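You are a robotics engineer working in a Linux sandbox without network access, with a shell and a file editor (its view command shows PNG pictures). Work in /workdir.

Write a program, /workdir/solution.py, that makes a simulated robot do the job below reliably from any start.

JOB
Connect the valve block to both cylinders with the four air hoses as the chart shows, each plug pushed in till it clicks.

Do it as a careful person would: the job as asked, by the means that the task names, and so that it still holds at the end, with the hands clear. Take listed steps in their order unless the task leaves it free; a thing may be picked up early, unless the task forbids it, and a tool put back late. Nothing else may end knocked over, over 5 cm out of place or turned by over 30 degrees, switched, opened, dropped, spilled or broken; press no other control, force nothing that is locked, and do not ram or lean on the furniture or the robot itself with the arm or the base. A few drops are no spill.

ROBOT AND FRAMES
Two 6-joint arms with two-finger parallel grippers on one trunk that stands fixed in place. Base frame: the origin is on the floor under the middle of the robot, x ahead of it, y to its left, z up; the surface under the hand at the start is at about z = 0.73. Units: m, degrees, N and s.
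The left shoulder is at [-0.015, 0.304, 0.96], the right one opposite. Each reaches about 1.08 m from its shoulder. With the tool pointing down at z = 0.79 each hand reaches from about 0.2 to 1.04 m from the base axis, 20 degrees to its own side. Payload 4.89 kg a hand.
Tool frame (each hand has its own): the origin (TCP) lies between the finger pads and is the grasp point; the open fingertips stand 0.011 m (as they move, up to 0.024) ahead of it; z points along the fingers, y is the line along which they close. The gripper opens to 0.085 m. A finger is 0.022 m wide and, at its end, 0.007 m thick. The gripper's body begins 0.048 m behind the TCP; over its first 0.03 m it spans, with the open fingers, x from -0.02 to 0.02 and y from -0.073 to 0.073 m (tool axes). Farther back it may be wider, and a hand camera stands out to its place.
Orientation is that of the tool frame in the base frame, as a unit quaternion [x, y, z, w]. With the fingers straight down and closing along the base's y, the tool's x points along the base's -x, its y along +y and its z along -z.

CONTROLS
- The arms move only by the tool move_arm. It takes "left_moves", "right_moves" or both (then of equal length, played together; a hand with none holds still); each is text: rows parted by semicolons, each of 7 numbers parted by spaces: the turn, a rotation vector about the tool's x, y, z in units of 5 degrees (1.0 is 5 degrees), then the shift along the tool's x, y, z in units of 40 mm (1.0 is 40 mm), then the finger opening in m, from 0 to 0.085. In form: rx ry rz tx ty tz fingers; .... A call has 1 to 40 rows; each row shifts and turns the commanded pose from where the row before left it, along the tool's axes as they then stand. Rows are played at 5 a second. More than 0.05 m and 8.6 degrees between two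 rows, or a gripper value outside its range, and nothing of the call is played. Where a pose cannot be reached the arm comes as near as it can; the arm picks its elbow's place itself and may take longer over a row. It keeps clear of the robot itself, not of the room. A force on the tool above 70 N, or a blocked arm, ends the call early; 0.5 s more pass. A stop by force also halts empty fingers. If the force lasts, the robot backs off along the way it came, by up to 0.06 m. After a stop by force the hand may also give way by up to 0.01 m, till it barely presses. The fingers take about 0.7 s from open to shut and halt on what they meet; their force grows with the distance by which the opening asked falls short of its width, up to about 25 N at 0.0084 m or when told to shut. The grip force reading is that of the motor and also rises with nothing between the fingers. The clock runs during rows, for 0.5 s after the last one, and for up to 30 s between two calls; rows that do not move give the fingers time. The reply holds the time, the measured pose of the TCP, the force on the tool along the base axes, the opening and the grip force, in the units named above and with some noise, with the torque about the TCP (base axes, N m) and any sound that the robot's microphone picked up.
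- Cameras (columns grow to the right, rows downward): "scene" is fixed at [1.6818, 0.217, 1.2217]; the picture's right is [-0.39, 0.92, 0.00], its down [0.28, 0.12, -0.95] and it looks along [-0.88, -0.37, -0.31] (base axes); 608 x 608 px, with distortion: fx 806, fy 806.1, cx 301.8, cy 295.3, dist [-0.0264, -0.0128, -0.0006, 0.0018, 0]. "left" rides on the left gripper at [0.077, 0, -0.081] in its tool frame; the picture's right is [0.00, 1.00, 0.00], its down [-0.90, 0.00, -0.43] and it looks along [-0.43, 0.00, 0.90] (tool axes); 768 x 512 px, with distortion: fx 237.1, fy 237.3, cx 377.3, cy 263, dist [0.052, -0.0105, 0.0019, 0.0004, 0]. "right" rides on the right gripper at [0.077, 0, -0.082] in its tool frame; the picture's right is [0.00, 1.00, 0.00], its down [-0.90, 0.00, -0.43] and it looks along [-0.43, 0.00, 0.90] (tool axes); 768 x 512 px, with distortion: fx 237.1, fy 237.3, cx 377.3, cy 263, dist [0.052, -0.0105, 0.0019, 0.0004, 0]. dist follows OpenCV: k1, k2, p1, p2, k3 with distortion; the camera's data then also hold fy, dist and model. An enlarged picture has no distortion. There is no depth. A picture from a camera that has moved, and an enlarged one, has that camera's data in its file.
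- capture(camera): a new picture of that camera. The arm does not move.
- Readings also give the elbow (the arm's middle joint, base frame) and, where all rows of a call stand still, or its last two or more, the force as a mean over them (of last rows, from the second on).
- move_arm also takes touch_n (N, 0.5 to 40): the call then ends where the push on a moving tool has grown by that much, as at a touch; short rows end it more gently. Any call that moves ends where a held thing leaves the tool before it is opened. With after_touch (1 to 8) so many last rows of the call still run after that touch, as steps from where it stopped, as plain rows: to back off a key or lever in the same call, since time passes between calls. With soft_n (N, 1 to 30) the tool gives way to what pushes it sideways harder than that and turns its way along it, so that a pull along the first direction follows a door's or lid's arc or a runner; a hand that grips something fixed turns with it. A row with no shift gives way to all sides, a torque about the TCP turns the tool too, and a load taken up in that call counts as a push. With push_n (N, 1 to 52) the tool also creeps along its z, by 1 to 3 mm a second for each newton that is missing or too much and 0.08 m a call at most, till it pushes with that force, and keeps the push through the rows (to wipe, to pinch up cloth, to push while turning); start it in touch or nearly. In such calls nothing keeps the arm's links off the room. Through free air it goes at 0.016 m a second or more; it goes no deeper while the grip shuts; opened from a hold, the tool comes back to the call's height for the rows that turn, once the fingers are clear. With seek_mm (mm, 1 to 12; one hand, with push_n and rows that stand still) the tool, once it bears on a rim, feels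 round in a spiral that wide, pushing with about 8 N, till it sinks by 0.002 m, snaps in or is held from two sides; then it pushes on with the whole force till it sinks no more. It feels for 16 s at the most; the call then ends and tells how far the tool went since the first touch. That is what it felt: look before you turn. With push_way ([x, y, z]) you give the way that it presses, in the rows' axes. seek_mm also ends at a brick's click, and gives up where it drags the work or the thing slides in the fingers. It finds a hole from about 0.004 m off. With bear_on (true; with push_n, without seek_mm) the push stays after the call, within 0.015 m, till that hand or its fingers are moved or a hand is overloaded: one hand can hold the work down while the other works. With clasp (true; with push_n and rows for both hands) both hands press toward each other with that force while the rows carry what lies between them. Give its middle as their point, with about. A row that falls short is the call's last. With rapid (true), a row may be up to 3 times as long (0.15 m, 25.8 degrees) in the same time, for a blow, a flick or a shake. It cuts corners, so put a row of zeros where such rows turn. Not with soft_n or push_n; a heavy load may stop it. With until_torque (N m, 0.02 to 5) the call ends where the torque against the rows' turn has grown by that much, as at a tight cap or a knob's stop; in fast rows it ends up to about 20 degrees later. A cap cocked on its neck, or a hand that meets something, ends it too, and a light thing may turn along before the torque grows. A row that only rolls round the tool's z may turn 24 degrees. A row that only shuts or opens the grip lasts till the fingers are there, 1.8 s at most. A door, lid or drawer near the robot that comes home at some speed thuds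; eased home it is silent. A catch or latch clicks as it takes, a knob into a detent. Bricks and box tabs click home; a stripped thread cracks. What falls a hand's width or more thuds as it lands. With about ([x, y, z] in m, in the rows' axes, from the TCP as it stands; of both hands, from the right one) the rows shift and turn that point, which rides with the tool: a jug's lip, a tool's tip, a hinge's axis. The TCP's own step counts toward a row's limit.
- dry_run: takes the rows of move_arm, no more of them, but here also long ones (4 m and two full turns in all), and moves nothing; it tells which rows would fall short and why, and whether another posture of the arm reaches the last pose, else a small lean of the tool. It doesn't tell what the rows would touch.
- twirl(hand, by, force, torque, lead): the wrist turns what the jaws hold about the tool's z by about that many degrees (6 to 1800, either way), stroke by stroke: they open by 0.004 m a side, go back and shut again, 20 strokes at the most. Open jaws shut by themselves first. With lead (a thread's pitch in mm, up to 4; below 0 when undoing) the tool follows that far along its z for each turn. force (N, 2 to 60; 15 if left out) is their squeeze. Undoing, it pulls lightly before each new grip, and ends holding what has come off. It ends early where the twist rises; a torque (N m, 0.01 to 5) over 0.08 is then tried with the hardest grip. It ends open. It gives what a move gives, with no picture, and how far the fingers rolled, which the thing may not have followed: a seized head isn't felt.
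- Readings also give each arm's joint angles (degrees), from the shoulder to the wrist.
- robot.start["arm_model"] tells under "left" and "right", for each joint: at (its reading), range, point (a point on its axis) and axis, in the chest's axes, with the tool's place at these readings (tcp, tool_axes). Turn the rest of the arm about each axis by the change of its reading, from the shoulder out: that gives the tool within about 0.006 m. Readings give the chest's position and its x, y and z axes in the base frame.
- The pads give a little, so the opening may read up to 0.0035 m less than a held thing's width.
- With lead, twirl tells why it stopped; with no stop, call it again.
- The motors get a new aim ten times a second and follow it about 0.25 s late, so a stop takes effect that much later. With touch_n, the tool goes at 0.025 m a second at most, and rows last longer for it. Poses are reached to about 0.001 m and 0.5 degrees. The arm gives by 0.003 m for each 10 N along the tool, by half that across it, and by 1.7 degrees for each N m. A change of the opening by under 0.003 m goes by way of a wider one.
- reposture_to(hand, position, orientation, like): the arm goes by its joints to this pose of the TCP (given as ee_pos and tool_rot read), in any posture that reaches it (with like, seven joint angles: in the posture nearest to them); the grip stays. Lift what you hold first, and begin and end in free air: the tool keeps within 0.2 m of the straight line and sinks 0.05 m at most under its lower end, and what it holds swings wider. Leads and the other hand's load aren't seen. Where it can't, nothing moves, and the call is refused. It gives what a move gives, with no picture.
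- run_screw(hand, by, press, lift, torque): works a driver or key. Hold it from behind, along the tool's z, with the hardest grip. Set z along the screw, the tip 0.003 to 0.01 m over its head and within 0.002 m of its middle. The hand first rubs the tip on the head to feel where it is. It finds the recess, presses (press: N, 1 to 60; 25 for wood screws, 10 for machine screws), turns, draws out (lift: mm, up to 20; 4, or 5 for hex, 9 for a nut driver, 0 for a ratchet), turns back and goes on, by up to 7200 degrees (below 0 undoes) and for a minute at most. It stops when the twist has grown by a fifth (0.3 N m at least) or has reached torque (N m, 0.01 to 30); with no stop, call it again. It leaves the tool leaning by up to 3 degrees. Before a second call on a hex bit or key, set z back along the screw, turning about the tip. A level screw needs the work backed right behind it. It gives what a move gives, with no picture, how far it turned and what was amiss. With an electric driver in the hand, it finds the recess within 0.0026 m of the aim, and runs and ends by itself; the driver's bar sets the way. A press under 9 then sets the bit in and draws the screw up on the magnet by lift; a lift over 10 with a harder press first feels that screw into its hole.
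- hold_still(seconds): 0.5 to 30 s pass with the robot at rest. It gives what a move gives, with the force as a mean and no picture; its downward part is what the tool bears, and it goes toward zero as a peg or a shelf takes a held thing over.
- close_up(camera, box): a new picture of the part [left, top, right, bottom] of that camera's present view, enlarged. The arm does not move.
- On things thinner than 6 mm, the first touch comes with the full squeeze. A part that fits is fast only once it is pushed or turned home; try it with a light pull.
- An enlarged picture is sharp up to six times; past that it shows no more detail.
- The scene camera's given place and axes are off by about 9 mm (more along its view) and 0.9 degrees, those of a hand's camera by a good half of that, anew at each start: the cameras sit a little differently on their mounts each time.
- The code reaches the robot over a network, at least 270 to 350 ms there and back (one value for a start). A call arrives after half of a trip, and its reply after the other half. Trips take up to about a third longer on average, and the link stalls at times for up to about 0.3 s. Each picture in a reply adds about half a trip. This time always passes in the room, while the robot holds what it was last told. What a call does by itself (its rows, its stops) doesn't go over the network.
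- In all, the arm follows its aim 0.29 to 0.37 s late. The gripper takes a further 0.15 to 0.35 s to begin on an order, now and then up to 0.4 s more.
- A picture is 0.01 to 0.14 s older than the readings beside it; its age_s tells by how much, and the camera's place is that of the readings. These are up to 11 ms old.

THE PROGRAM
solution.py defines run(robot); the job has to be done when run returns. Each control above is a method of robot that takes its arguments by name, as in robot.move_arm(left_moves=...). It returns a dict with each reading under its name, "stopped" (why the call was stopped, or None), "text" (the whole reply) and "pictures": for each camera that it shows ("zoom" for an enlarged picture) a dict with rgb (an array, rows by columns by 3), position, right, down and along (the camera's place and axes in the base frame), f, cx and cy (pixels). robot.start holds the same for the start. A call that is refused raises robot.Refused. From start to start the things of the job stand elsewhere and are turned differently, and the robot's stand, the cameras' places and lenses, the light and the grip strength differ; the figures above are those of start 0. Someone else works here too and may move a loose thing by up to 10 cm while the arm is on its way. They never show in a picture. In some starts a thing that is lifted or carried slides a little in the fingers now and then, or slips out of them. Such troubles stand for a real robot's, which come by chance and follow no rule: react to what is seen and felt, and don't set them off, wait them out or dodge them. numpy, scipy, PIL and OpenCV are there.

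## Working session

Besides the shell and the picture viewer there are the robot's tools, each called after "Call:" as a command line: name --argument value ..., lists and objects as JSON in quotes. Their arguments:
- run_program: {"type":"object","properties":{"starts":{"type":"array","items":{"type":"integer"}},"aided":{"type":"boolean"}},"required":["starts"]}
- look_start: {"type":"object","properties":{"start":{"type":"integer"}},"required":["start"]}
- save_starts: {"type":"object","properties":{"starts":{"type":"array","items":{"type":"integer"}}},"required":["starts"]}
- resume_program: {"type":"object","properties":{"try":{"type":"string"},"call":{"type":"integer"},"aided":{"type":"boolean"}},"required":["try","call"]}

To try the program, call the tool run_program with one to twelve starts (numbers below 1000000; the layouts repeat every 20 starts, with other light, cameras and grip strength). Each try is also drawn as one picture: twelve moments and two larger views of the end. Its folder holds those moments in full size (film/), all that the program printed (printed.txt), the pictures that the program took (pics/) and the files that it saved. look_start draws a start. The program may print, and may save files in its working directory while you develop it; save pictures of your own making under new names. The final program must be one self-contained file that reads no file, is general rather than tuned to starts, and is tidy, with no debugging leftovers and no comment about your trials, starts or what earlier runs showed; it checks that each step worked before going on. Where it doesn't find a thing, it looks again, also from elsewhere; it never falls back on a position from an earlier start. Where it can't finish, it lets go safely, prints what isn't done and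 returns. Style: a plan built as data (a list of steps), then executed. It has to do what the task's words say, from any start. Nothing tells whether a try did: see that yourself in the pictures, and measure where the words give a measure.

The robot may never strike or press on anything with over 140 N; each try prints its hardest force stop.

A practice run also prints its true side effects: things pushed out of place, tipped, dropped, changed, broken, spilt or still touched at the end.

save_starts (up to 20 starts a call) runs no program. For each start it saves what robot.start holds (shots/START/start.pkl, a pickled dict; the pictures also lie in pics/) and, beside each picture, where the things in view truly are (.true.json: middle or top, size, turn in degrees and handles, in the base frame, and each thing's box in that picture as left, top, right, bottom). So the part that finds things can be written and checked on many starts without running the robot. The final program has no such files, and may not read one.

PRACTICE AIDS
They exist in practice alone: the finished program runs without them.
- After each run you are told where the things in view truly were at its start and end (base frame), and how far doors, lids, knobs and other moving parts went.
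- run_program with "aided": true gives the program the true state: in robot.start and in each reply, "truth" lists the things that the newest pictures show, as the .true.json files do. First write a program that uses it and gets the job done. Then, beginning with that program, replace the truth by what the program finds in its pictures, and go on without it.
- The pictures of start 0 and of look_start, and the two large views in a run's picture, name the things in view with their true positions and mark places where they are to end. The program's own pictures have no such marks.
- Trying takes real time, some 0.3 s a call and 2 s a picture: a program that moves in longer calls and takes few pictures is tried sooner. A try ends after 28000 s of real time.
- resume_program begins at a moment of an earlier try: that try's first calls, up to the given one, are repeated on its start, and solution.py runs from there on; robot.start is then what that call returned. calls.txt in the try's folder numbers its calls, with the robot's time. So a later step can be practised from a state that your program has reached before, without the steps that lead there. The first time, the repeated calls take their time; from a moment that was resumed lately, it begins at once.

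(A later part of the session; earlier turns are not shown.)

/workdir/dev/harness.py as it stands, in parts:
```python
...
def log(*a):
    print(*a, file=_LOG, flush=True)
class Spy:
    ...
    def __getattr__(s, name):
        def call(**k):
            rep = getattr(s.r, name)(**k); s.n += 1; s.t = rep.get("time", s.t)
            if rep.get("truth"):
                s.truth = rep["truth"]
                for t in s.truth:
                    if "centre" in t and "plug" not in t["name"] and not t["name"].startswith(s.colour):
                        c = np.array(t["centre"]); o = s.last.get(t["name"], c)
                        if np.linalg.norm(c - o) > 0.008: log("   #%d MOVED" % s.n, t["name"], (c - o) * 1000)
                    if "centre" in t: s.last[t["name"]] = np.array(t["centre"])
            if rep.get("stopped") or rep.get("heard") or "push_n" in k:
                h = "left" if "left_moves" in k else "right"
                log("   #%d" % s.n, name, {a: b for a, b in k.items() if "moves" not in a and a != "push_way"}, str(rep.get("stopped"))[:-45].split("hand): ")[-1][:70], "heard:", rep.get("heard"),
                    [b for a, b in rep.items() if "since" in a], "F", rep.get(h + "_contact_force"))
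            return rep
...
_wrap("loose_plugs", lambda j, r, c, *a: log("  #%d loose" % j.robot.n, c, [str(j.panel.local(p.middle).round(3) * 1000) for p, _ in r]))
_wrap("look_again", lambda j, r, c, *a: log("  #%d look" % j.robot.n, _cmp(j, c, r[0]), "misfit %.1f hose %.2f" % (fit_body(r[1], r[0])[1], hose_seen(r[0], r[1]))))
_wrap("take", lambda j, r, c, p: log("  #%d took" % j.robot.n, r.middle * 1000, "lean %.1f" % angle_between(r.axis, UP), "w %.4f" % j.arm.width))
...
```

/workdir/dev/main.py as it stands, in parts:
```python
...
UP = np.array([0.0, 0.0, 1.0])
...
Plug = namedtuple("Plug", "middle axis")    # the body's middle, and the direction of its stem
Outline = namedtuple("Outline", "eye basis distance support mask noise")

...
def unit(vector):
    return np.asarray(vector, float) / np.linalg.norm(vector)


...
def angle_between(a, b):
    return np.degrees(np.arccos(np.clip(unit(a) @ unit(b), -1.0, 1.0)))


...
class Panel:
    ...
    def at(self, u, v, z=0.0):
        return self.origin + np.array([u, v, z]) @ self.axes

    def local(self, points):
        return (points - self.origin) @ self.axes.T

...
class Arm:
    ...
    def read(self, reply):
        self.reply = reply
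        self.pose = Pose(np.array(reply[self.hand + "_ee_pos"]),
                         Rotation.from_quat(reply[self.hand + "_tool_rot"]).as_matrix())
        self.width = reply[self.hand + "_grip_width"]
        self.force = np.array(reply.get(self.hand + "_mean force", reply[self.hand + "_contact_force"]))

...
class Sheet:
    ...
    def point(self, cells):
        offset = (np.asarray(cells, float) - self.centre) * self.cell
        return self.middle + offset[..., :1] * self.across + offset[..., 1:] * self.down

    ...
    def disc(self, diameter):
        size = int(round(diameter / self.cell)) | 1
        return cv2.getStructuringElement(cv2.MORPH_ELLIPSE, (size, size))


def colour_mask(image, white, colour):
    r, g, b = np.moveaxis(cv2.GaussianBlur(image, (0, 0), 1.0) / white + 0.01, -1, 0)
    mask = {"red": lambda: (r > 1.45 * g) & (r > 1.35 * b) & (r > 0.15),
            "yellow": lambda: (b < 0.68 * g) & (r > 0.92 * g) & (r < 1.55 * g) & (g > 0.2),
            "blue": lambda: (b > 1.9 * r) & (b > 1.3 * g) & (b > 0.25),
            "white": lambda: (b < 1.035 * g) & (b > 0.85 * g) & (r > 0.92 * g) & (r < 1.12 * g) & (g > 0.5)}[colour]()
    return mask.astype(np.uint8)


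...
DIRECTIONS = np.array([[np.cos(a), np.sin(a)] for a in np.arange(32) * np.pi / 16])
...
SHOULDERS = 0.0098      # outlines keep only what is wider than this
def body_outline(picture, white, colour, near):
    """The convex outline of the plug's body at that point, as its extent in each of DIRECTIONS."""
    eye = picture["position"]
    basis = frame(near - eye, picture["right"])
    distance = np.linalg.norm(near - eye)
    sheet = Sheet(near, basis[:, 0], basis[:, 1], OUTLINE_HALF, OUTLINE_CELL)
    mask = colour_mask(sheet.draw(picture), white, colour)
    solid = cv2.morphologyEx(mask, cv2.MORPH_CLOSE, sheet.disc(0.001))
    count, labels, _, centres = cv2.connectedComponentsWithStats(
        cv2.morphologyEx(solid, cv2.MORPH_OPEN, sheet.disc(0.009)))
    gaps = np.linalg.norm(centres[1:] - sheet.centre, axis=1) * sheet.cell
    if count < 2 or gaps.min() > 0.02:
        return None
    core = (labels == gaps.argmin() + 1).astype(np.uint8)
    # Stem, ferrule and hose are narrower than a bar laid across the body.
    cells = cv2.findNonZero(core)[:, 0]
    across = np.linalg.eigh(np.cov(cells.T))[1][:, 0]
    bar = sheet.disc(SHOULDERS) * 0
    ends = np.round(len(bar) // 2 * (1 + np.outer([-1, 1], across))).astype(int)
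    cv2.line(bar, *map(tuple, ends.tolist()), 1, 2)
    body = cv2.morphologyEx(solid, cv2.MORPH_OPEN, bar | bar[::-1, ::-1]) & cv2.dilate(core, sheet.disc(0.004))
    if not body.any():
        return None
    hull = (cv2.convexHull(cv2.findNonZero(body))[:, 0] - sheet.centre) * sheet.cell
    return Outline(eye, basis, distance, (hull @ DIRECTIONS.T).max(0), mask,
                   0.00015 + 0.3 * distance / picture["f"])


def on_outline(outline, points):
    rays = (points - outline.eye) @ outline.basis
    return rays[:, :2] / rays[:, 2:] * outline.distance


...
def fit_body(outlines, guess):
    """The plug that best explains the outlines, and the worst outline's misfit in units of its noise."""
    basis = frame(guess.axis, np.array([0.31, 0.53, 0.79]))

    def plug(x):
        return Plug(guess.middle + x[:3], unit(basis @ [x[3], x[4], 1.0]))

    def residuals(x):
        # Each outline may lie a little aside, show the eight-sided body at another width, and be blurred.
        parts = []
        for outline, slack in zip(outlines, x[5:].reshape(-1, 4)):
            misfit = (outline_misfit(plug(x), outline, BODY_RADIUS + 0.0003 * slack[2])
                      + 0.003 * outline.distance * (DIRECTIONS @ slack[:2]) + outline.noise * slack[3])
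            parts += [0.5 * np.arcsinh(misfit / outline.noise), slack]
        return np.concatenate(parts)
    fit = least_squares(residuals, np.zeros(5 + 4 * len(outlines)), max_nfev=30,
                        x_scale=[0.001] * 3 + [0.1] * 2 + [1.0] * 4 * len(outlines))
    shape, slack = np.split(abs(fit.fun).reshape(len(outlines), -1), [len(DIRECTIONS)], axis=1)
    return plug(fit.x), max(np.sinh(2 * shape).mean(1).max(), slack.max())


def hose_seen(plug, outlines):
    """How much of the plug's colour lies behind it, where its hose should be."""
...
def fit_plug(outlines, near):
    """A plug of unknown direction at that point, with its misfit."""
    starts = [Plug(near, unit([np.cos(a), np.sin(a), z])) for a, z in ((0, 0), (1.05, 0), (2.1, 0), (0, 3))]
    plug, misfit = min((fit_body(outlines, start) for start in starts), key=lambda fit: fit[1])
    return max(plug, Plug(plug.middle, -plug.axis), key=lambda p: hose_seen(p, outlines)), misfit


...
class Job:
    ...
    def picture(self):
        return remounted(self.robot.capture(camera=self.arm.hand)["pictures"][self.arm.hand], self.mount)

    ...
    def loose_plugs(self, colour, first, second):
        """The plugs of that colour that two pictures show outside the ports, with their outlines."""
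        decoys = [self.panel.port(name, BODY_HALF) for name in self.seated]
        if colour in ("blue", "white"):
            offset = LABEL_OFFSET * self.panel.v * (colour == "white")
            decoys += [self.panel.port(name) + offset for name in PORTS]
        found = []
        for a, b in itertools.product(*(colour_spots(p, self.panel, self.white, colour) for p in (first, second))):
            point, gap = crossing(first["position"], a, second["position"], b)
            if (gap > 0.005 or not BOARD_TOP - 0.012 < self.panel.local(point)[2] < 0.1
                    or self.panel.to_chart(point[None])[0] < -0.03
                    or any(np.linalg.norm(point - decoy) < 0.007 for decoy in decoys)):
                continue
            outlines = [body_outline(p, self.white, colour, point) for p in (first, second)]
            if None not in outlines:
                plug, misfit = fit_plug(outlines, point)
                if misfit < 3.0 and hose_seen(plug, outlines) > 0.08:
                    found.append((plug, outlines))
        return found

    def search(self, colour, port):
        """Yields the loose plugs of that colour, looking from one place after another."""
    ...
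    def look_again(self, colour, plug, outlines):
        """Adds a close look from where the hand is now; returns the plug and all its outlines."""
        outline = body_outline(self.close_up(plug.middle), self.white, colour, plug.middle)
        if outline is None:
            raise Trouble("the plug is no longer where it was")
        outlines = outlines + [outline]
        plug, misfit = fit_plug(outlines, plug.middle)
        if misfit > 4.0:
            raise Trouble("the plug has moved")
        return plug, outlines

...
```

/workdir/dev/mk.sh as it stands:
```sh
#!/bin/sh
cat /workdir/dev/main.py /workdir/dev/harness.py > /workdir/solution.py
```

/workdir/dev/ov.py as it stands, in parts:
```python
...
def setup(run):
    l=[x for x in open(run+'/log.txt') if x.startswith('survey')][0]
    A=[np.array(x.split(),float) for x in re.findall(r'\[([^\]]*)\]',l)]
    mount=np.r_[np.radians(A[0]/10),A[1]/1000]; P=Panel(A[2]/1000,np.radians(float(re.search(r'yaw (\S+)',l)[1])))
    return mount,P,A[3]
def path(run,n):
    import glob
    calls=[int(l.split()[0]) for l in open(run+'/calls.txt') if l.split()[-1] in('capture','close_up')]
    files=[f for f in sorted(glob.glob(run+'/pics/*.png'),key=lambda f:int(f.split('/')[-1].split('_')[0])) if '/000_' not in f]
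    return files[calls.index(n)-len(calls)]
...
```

View /workdir/dev/o.png

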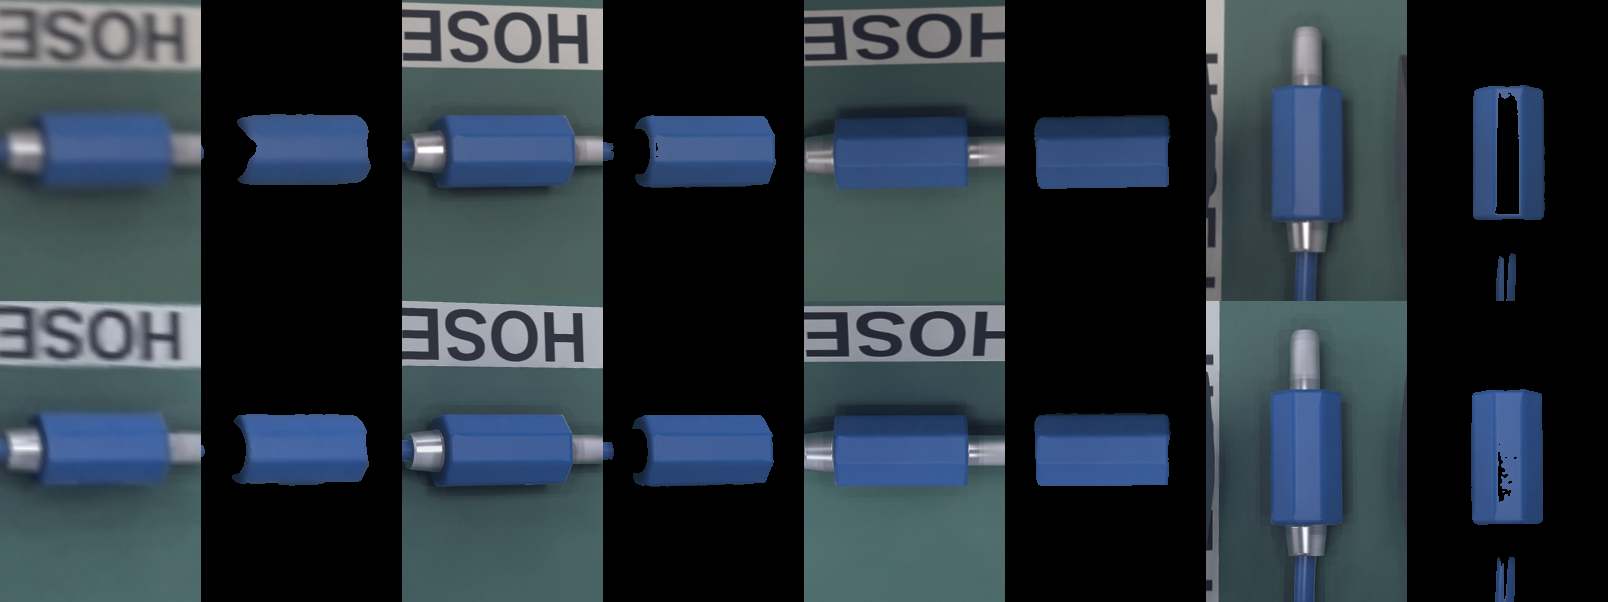

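```bash
cd /workdir && python3 - <<'E'
s=open('dev/main.py').read()
s=s.replace('''(b > 1.9 * r) & (b > 1.3 * g) & (b > 0.25)''','''(b > 1.55 * r) & (b > 1.27 * g) & (b > r + 0.14)''')
s=s.replace('''    solid = cv2.morphologyEx(mask, cv2.MORPH_CLOSE, sheet.disc(0.001))
''','''    solid = cv2.morphologyEx(mask, cv2.MORPH_CLOSE, sheet.disc(0.0016))
    cv2.drawContours(solid, cv2.findContours(solid, cv2.RETR_EXTERNAL, cv2.CHAIN_APPROX_SIMPLE)[0], -1, 1, cv2.FILLED)
''')
s=s.replace('''    return plug(fit.x), max(np.sinh(2 * shape).mean(1).max(), slack.max())
''','''    return plug(fit.x), max(max(np.sinh(2 * errors).mean() * o.noise, 0.001 * o.distance * np.hypot(*aside[:2]))
                            for o, errors, aside in zip(outlines, shape, slack))
''').replace("and the worst outline's misfit in units of its noise","and the worst outline's misfit")
open('dev/main.py','w').write(s)
E
cat > dev/t_looks.py <<'E'
import sys; sys.path.insert(0,'dev'); from ov import *
for run in sys.argv[1:]:
    mount,P,white=setup(run); groups=[]
    for l in open(run+'/log.txt'):
        w=l.split()
        if len(w)>2 and w[1]=='loose': col=w[2]; n0=int(w[0][1:]); cand=[np.array(x.split(),float) for x in re.findall(r"'\[([^\]]*)\]",l)]; groups.append([col,n0,cand,[],None])
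        elif len(w)>2 and (w[1]=='look' or 'in look_again' in l):
            groups[-1][3].append(int(w[0][1:]))
            if w[1]=='look': groups[-1][4]=np.array(re.findall(r'\[([^\]]*)\]',l)[0].split(),float)
    out=[]
    for col,n0,cand,ns,pt in groups:
        if pt is None: continue
        for c in [pt]+[c for c in cand if abs(c[0])>380]:
            c=P.at(*c/1000); dec=abs(P.local(c)[0])>.38
            use=ns[:1] if dec else ns[sum(abs(k[0])>380 for k in cand):]
            try: O=[body_outline(pic(run,n,mount),white,col,c) for n in [n0-2,n0]+use]
            except ValueError: out.append('?'); continue
            if None in O: out.append(col[0]+':None'); continue
            f=[fit_plug(O[:k],c) for k in (2,len(O))]
            out.append('%s%s:%.2f/%.2f(h%.2f)'%('DECOY' if dec else '',col[0],f[0][1]*1000,f[1][1]*1000,hose_seen(f[0][0],O[:2])))
    print(run[5:],*out)
E
python3 dev/t_looks.py runs/013_start{0,2,3,4} | cut -c1-420
```

```text
013_start0 r:0.58/1.09(h0.34) r:0.38/0.42(h0.57) w:0.31/0.83(h0.52) w:0.24/0.50(h0.58) b:0.45/1.13(h0.39) DECOYb:1.15/1.28(h0.26) b:0.36/0.87(h0.52) DECOYb:1.20/1.22(h0.24) b:None b:None b:None DECOYb:1.29/1.59(h0.29) y:0.52/1.16(h0.35) y:0.40/0.75(h0.61)
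013_start2 r:0.47/1.03(h0.37) r:0.31/0.31(h0.60) w:0.34/0.53(h0.65) w:None w:None b:0.52/1.09(h0.40) DECOYb:1.11/1.26(h0.23) b:0.51/1.11(h0.37) DECOYb:1.14/1.24(h0.24) b:0.51/1.14(h0.38) DECOYb:1.14/1.24(h0.25) b:0.51/1.17(h0.37) DECOYb:1.26/1.24(h0.31) b:0.46/1.17(h0.38) DECOYb:1.25/1.25(h0.34) b:0.56/1.16(h0.40) DECOYb:1.25/1.27(h0.30)
013_start3 r:0.44/1.02(h0.36) r:0.25/0.48(h0.59) w:0.33/0.63(h0.52) w:0.23/1.23(h0.54) w:1.17/1.37(h0.20) b:0.50/1.05(h0.39) b:0.48/1.06(h0.40) b:0.53/1.17(h0.41) b:0.45/1.13(h0.40) b:0.47/1.07(h0.41) b:0.48/1.11(h0.41)
013_start4 r:0.43/1.11(h0.36) r:0.25/0.25(h0.54) w:0.32/0.55(h0.58) w:0.34/1.28(h0.56) w:1.05/1.17(h0.25) b:0.50/1.16(h0.37) DECOYb:1.18/1.27(h0.25) b:0.49/1.20(h0.40) DECOYb:1.15/1.26(h0.18) b:0.27/0.28(h0.69) DECOYb:1.15/1.28(h0.26) y:0.54/1.13(h0.36) y:0.33/0.71(h0.61)
```

```bash
cd /workdir && python3 - <<'E'
s=open('dev/main.py').read()
a=s.index('    core = (labels == gaps.argmin()'); b=s.index('    return Outline(eye')
s=s[:a]+'''    core = np.argwhere(labels == gaps.argmin() + 1)[:, ::-1]
    cells = cv2.findNonZero(cv2.morphologyEx(solid, cv2.MORPH_OPEN, sheet.disc(0.0012)))[:, 0]
    across, along = ((cells - core.mean(0)) @ np.linalg.eigh(np.cov(core.T))[1]).T * sheet.cell
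    close = (abs(across) < 0.0105) & (abs(along) < 0.022)
    # The body is the run of slices that are wider than stem, ferrule and hose.
    slices = np.round(along[close] / 0.0004).astype(int) + 55
    left, right = np.full(111, 1.0), np.full(111, -1.0)
    np.minimum.at(left, slices, across[close])
    np.maximum.at(right, slices, across[close])
    wide = right - left > SHOULDERS
    runs = np.cumsum(~wide)
    if not wide[55]:
        return None
    hull = (cv2.convexHull(cells[close][(wide & (runs == runs[55]))[slices]])[:, 0] - sheet.centre) * sheet.cell
'''+s[b:]
open('dev/main.py','w').write(s)
E
python3 dev/t_looks.py runs/013_start{0,2,3,4} | cut -c1-420; python3 dev/ov.py runs/013_start2 blue 313,150,-37 97 99 101;  python3 dev/ov.py runs/013_start2 blue 313,150,-37 97 99 101 103 105; grep -A9 "DONE white C" runs/013_start3/log.txt | cut -c1-150
```

```text
013_start0 r:0.41/0.63(h0.48) r:0.22/0.24(h0.56) w:0.25/0.67(h0.53) w:0.22/0.40(h0.58) b:0.20/0.32(h0.60) DECOYb:1.23/1.26(h0.17) b:0.23/0.31(h0.59) DECOYb:1.12/1.13(h0.16) b:None b:None b:None DECOYb:1.13/1.42(h0.17) y:0.34/0.57(h0.58) y:0.30/0.34(h0.60)
013_start2 r:0.42/0.63(h0.46) r:0.25/0.28(h0.58) w:0.29/0.53(h0.65) w:None w:None b:0.31/0.41(h0.62) DECOYb:0.98/1.05(h0.17) b:0.27/0.42(h0.60) DECOYb:1.02/1.07(h0.21) b:0.26/0.42(h0.60) DECOYb:0.96/1.06(h0.22) b:0.25/0.42(h0.61) DECOYb:0.94/0.95(h0.21) b:0.23/0.36(h0.60) DECOYb:0.89/1.04(h0.18) b:0.26/0.39(h0.62) DECOYb:0.87/1.25(h0.17)
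013_start3 r:0.35/0.58(h0.45) r:0.28/0.36(h0.59) w:0.35/0.59(h0.55) w:0.24/0.97(h0.54) w:0.65/1.14(h0.52) b:0.26/0.39(h0.59) b:0.18/0.28(h0.60) b:0.20/0.28(h0.59) b:0.21/0.37(h0.61) b:0.23/0.34(h0.60) b:0.20/0.33(h0.61)
013_start4 r:0.33/0.71(h0.45) r:0.26/0.26(h0.54) w:0.26/0.44(h0.58) w:0.33/0.99(h0.57) w:0.93/1.01(h0.28) b:0.24/0.35(h0.59) DECOYb:0.91/1.25(h0.17) b:0.21/0.36(h0.60) DECOYb:0.94/1.18(h0.13) b:0.24/0.26(h0.69) DECOYb:0.87/1.26(h0.19) y:0.25/0.46(h0.58) y:0.25/0.31(h0.61)
[313.63 150.04 -38.16] [ 0.99  0.   -0.16] 0.0004277895173122624
[312.59 149.82 -37.55] [ 1.   -0.01 -0.02] 0.0004431945932541767
#68 t=144 DONE white C
  #72 loose white ['[-16.  70. -29.]']
  #73 look [-15.4  70.1 -29.5] ax[ 45  55 -71] err[-0.   1.3  0.7] ang 22 tilt 45/60 misfit 1.4 hose 0.45
  #75 TROUBLE in look_again the plug has moved
  #77 loose white ['[-16.  71. -29.]']
  #78 look [-16.   70.6 -29.8] ax[ 22  56 -80] err[-0.7  1.9  0.3] ang 23 tilt 37/60 misfit 2.6 hose 0.32
  #80 look [-15.3  70.  -29.7] ax[ 29  78 -56] err[0.  1.2 0.5] ang 4 tilt 56/60 misfit 2.9 hose 0.50
  #82 look [-16.1  69.9 -28.8] ax[ 28  78 -56] err[-0.7  1.1  1.4] ang 4 tilt 56/60 misfit 3.2 hose 0.45
  #85 took [-0.4  0.  20.9] lean 44.8 w 0.0149
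  #87 held [-53.4  -4.6  51.5] ax[   0   -1 -100] err[ 0.3  0.9 -0.2] ang 0 tilt 0/2 w 0.0149
```

```bash
cd /workdir && python3 dev/ov.py runs/013_start3 white -16,70,-29 70 72 73 75 77 80 && cp dev/o.png dev/o2.png; grep -A17 "DONE blue B" runs/013_start0/log.txt | cut -c1-130;  grep -A8 "DONE white C" runs/013_start2/log.txt | cut -c1-130
```

```text
[-15.48  69.98 -29.48] [ 0.28  0.79 -0.54] 0.0009802535010024073
#109 t=260 DONE blue B
  #113 loose blue ['[444.  88. -28.]', '[152. 159. -45.]']
  #114 TROUBLE in look_again the plug has moved
  #115 look [152.1 158.8 -43.9] ax[-14  32  94] err[ -1.8   1.8 -10.9] ang 87 tilt 21/72 misfit 2.2 hose 0.45
  #117 TROUBLE in look_again the plug has moved
  #119 loose blue ['[442.  88. -27.]', '[154. 158. -35.]']
  #120 look [443.5  88.6 -27.8] ax[-75 -45  49] err[289.5 -68.5   5.1] ang 83 tilt 61/72 misfit 2.3 hose 0.09
  #122 TROUBLE in look_again the plug has moved
  #123 TROUBLE in look_again the plug has moved
  #123 loose blue ['[440.  89. -26.]']
  #124 TROUBLE in look_again the plug has moved
  #126 loose blue ['[445.  88. -29.]', '[155. 157. -35.]']
  #127 TROUBLE in look_again the plug has moved
  #128 look [154.3 157.  -35.3] ax[-71  63 -30] err[ 0.3 -0.1 -2.3] ang 1 tilt 72/72 misfit 2.6 hose 0.44
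  #130 look [154.6 157.2 -35.6] ax[-71  64 -29] err[ 0.7  0.1 -2.6] ang 1 tilt 73/72 misfit 2.6 hose 0.45
  #132 look [155.3 157.3 -35.2] ax[-71  65 -28] err[ 1.3  0.2 -2.2] ang 1 tilt 74/72 misfit 2.7 hose 0.42
  #135 took [-0.2  0.  23.1] lean 45.0 w 0.0140
  #137 held [17.4 -5.6 49.8] ax[   0    0 -100] err[ 0.3 -2.   0.1] ang 3 tilt 0/1 w 0.0140
#70 t=154 DONE white C
  #74 loose white ['[-15.   7.  -9.]', '[-26.  80. -30.]']
  #75 look [-25.3  79.7 -31.3] ax[ 33  70 -63] err[1.7 1.3 0.5] ang 21 tilt 51/66 misfit 1.1 hose 0.53
  #77 TROUBLE in look_again the plug has moved
  #78 TROUBLE in look_again the plug is no longer where it was
  #80 loose white ['[-26.  80. -30.]']
  #81 look [-26.2  80.4 -30.9] ax[ 14  70 -70] err[0.8 2.  0.9] ang 22 tilt 46/66 misfit 1.8 hose 0.39
  #83 look [-25.6  79.9 -31.4] ax[ 20  86 -48] err[1.4 1.5 0.4] ang 6 tilt 62/66 misfit 2.7 hose 0.56
  #85 look [-26.   79.6 -31.1] ax[ 19  87 -45] err[1.  1.2 0.7] ang 4 tilt 63/66 misfit 2.9 hose 0.51
```

View /workdir/dev/o2.png

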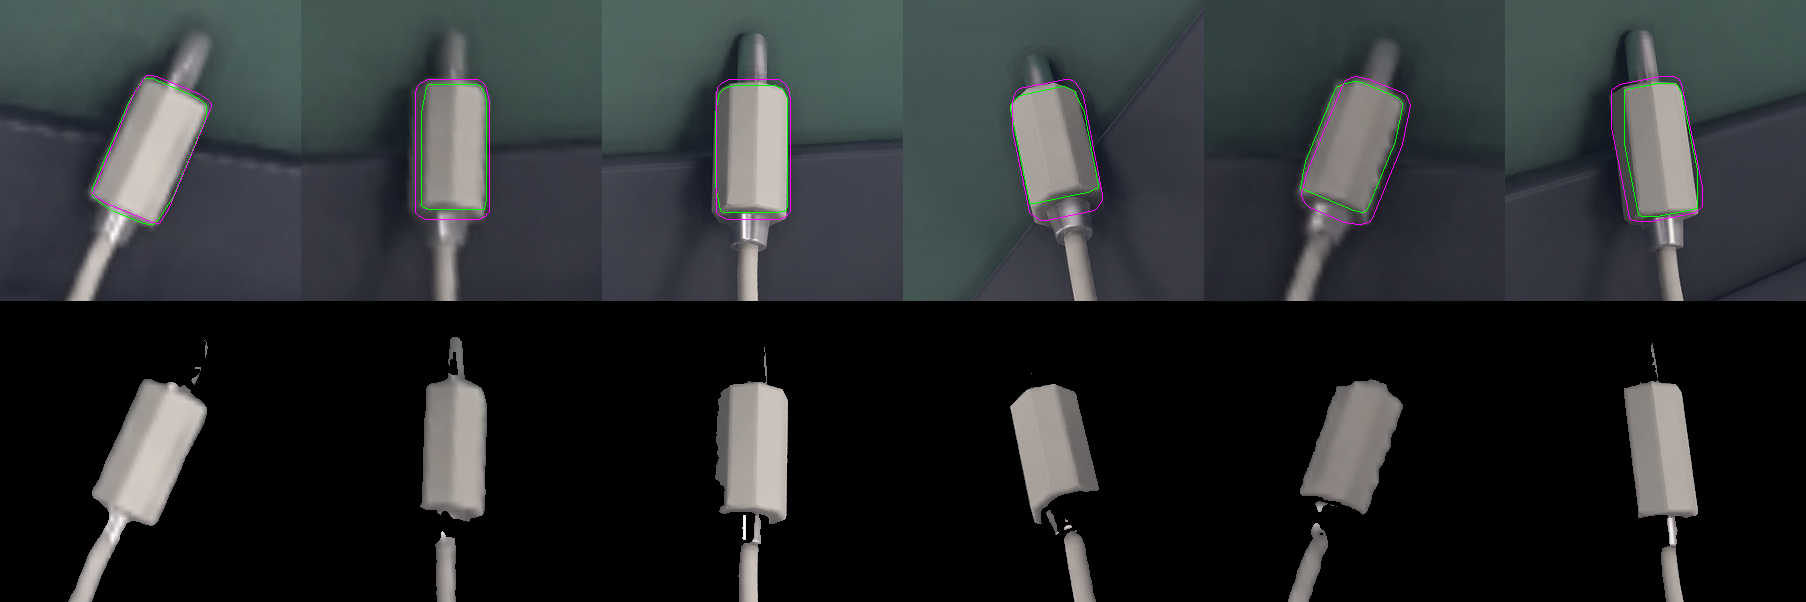

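```bash
cd /workdir && cat > dev/t_looks.py <<'E'
import sys; sys.path.insert(0,'dev'); from ov import *
E=[]
for run in sys.argv[1:]:
    mount,P,white=setup(run); groups=[]
    for l in open(run+'/log.txt'):
        w=l.split()
        if len(w)>2 and w[1]=='loose': col=w[2]; n0=int(w[0][1:]); groups.append([col,n0,[],None,None])
        elif len(w)>2 and w[1]=='look':
            err=np.array(re.findall(r'err\[([^\]]*)\]',l)[0].split(),float)
            if np.abs(err).max()<20:
                groups[-1][2].append(int(w[0][1:])); groups[-1][3]=np.array(re.findall(r'\[([^\]]*)\]',l)[0].split(),float)-err; groups[-1][4]=float(re.search(r'tilt \d+/(\d+)',l)[1])
    out=[]; seen=set()
    for col,n0,ns,pt,tilt in groups:
        if len(ns)<2 or (col,int(pt[0])//20) in seen: continue
        seen.add((col,int(pt[0])//20)); c=P.at(*pt/1000)
        try: O=[body_outline(pic(run,n,mount),white,col,c) for n in [n0-2,n0]+ns]
        except ValueError: out.append('?'); continue
        if None in O: out.append(col[0]+':None'); continue
        f=[fit_plug(O[:k],c) for k in (4,len(O))]; t=[angle_between(p.axis,-UP)-tilt for p,_ in f]
        E.append([*t,*(P.axes@(f[1][0].middle-c)*1000)])
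        out.append('%s:%+.0f/%+.0f(%.2f)'%(col[0],*t,f[1][1]*1000))
    print(run[5:],*out)
print('rms',np.sqrt(np.mean(np.square(E),0)),'max',np.abs(E).max(0))
E
python3 dev/t_looks.py runs/013_start{0,2,3,4}
python3 - <<'E'
s=open('dev/main.py').read()
a=s.index('    hull = (cv2.convexHull(cells[close]'); b=s.index('def on_outline')
s=s[:a]+'''    body = np.flatnonzero(wide & (runs == runs[55]))
    hull = (cv2.convexHull(cells[close][np.isin(slices, body)])[:, 0] - sheet.centre) * sheet.cell
    # Its long edges give a plane through the eye that holds the plug's axis.
    waist = body[len(body) // 5:len(body) - len(body) // 5]
    if len(waist) < 12:
        return None
    slope, offset = np.polyfit((waist - 55) * 0.0004, (left + right)[waist] / 2, 1)
    ends = sheet.point(core.mean(0) + np.array([[offset + slope * t, t] for t in (-0.01, 0.01)]) @ axes.T / sheet.cell)
    noise = 0.00015 + 0.3 * distance / picture["f"]
    sureness = np.clip((len(body) * 0.0004 - 0.018) / 0.004, 0, 1) * 0.016 / noise
    return Outline(eye, basis, distance, (hull @ DIRECTIONS.T).max(0), sureness * unit(np.cross(*(ends - eye))),
                   mask, noise)


'''+s[b:]
s=s.replace('''    across, along = ((cells - core.mean(0)) @ np.linalg.eigh(np.cov(core.T))[1]).T * sheet.cell
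''','''    axes = np.linalg.eigh(np.cov(core.T))[1]
    across, along = ((cells - core.mean(0)) @ axes).T * sheet.cell
''')
s=s.replace('"eye basis distance support mask noise"','"eye basis distance support normal mask noise"')
s=s.replace("parts += [0.5 * np.arcsinh(misfit / outline.noise), slack]","parts += [0.25 * np.arcsinh(misfit / outline.noise), slack, [np.arcsinh(outline.normal @ plug(x).axis)]]").replace("np.sinh(2 * errors)","np.sinh(4 * errors)")
open('dev/main.py','w').write(s)
E
python3 dev/t_looks.py runs/013_start{0,2,3,4}; sed -i 's/& (g > 0.5)}\[colour\]/\& (g > 0.38)}[colour]/' dev/main.py; python3 dev/t_looks.py runs/013_start{0,2,3,4}
```

```text
013_start0 r:-2/-1(0.61) r:+2/+0(0.25) w:-1/-0(0.66) w:+0/+0(0.39) b:-1/-0(0.34) b:None y:-1/-1(0.56) y:-3/-3(0.34)
013_start2 r:-1/-1(0.65) r:+0/+0(0.29) w:-1/-0(0.51) w:None b:-1/-1(0.46)
013_start3 r:-1/-1(0.59) r:-2/-2(0.39) w:-1/+0(0.53) w:-3/-2(1.13) b:-0/-0(0.43)
013_start4 r:-1/-1(0.73) r:+0/+0(0.26) w:-1/-1(0.51) w:-3/-3(1.08) b:-1/-1(0.31) b:-0/-0(0.26) y:-1/-1(0.44) y:-1/-1(0.31)
rms [1.44 1.1  1.07 0.5  0.86] max [3.18 2.85 1.81 1.16 1.52]
013_start0 r:-0/-0(1.11) r:-0/+0(0.46) w:+6/+6(1.33) w:+2/+2(0.61) b:-0/-0(0.57) b:None y:-0/-0(0.89) y:-1/-1(0.65)
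013_start2 r:-1/-1(1.20) r:+1/+1(0.55) w:-0/-0(0.74) w:None b:-1/-1(0.71)
013_start3 r:-1/-1(1.09) r:-0/-0(1.03) w:+0/+1(0.86) w:-0/-0(1.47) b:+0/+0(0.56)
013_start4 r:-0/-1(1.27) r:+1/+1(0.53) w:-0/+0(0.82) w:+0/+0(1.40) b:+0/+0(0.49) b:-0/-0(0.27) y:+0/+0(0.75) y:+0/+0(0.55)
rms [1.4  1.29 1.04 0.41 0.81] max [6.26 5.72 1.74 0.77 1.44]
013_start0 r:-0/-0(1.11) r:-0/+0(0.46) w:-0/+0(0.58) w:+1/+1(0.52) b:-0/-0(0.57) b:None y:-0/-0(0.89) y:-1/-1(0.65)
013_start2 r:-1/-1(1.20) r:+1/+1(0.55) w:-0/+0(0.54) w:None b:-1/-1(0.71)
013_start3 r:-1/-1(1.09) r:-0/-0(1.03) w:-0/+0(0.48) w:-1/-1(1.43) b:+0/+0(0.56)
013_start4 r:-0/-1(1.27) r:+1/+1(0.53) w:+0/-0(0.50) w:+1/+1(1.12) b:+0/+0(0.49) b:-0/-0(0.27) y:+0/+0(0.75) y:+0/+0(0.55)
rms [0.57 0.52 1.04 0.42 0.81] max [1.24 1.18 1.74 0.77 1.41]
```

```bash
cd /workdir
python3 dev/ov.py runs/013_start4 red 313,105,-37 $(grep -E "loose|look" runs/013_start4/log.txt | head -4 | awk '{n=substr($1,2); if(NR==1) printf "%d ",n-2; printf "%d ",n}') && cp dev/o.png /tmp/a.png; python3 dev/ov.py runs/013_start0 blue 154,157,-34 111 113 115 117 119 126 128 && cp dev/o.png /tmp/b.png; python3 - <<'E'
import cv2,numpy as np
a,b=cv2.imread('/tmp/a.png'),cv2.imread('/tmp/b.png'); W=max(a.shape[1],b.shape[1])
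cv2.imwrite('/workdir/dev/o.png',cv2.resize(np.vstack([cv2.copyMakeBorder(i,0,0,0,W-i.shape[1],0) for i in (a,b)]),None,fx=.75,fy=.75,interpolation=cv2.INTER_AREA))
E
```

```text
[312.4  105.13 -37.88] [ 1.  0. -0.] 0.0012569494076105662
[155.09 157.12 -33.79] [-0.71  0.63 -0.31] 0.0003628863736057386
```

View /workdir/dev/o.png

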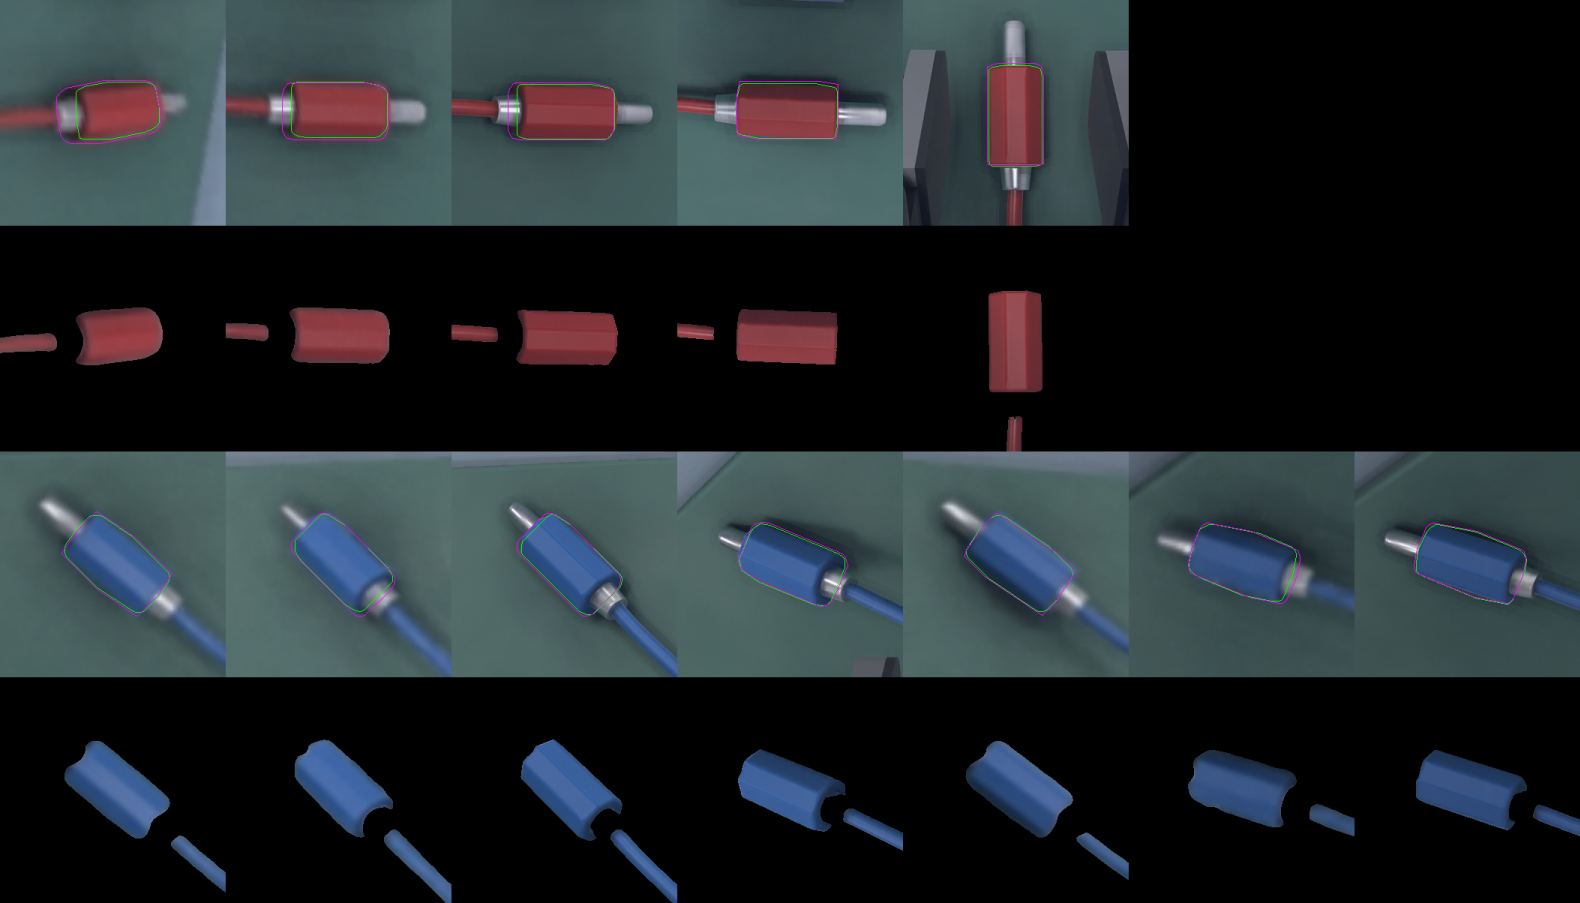

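```bash
cd /workdir && python3 - <<'E'
s=open('dev/main.py').read()
s=s.replace('''(r > 1.45 * g) & (r > 1.35 * b) & (r > 0.15)''','''(r > 1.25 * g) & (r > 1.2 * b) & (g < 1.35 * b) & (r > 0.12)''')
s=s.replace('''    hull = (cv2.convexHull(cells[close][np.isin(slices, body)])[:, 0] - sheet.centre) * sheet.cell
''','''    hull = (cv2.convexHull(cells[close][np.isin(slices, body)])[:, 0] - sheet.centre) * sheet.cell
    mask[cv2.dilate((labels == gaps.argmin() + 1).astype(np.uint8), sheet.disc(0.004)) > 0] = 0
''')
s=s.replace("if misfit < 3.0 and hose_seen(plug, outlines) > 0.08:","if misfit < 0.0018 and hose_seen(plug, outlines) > 0.1:").replace("if misfit > 4.0:","if misfit > 0.002:")
open('dev/main.py','w').write(s)
s=open('dev/harness.py').read()
s=s.replace('(fit_body(r[1], r[0])[1], hose','(1000 * fit_body(r[1], r[0])[1], hose').replace('"plug" not in t["name"] and','"plug" not in t["name"] and "nut" not in t["name"] and')
open('dev/harness.py','w').write(s)
E
python3 dev/t_looks.py runs/013_start{0,2,3,4}
cat > /tmp/d.py <<'E'
import sys; sys.path.insert(0,'dev'); from ov import *
class J(Job):
    def __init__(s): s.seated={}
for run in sys.argv[1:]:
    mount,P,white=setup(run); j=J(); j.panel=P; j.white=white; out=[]; last=0
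    for l in open(run+'/log.txt'):
        w=l.split()
        if 'DONE' in l: j.seated[w[-1]]=w[-2]; last=0
        if len(w)>2 and w[1]=='loose' and not last:
            n=last=int(w[0][1:]); F=j.loose_plugs(w[2],pic(run,n-2,mount),pic(run,n,mount))
            out.append(w[2][0]+':'+','.join('%.0f(%.2f)'%(P.local(p.middle)[0]*1000,hose_seen(p,o)) for p,o in F))
    print(*out)
E
python3 /tmp/d.py runs/013_start{0,2,3,4}; dev/mk.sh
```

```text
013_start0 r:-1/-0(0.73) r:-0/+0(0.27) w:-0/+0(0.58) w:+1/+1(0.52) b:-0/-0(0.57) b:None y:-0/-0(0.89) y:-1/-1(0.65)
013_start2 r:-1/-0(0.75) r:+1/+1(0.36) w:-0/+0(0.54) w:None b:-1/-1(0.71)
013_start3 r:-1/-1(0.77) r:-0/-0(0.72) w:-0/+0(0.48) w:-1/-1(1.43) b:+0/+0(0.56)
013_start4 r:-0/-0(0.97) r:+1/+1(0.28) w:+0/-0(0.50) w:+1/+1(1.12) b:+0/+0(0.49) b:-0/-0(0.27) y:+0/+0(0.75) y:+0/+0(0.55)
rms [0.59 0.53 1.04 0.45 0.92] max [1.38 1.37 1.74 0.88 1.7 ]
r:481(0.28),47(0.67),313(0.67) r:478(0.22),161(0.68) w:-312(0.65),-47(0.64) w:-26(0.58) b:47(0.62),313(0.60) b:155(0.57) y:-313(0.62),-47(0.61) y:-18(0.61)
r:48(0.69),313(0.67) r:50(0.70) w:-312(0.70),-48(0.70) w:-26(0.66) b:48(0.62),313(0.63)
r:48(0.63),313(0.61) r:29(0.67) w:-313(0.62),-48(0.60) w:-16(0.53) b:47(0.60),313(0.58)
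r:47(0.65),313(0.60) r:75(0.63) w:-313(0.56),-47(0.60) w:-17(0.57) b:47(0.60),313(0.59) b:28(0.67) y:-314(0.63),-48(0.62) y:-26(0.61)
```

```bash
cd /workdir && sed -i 's/hose_seen(plug, outlines) > 0.1:/hose_seen(plug, outlines) > 0.32:/' dev/main.py && dev/mk.sh
```

```text
(no output)
```

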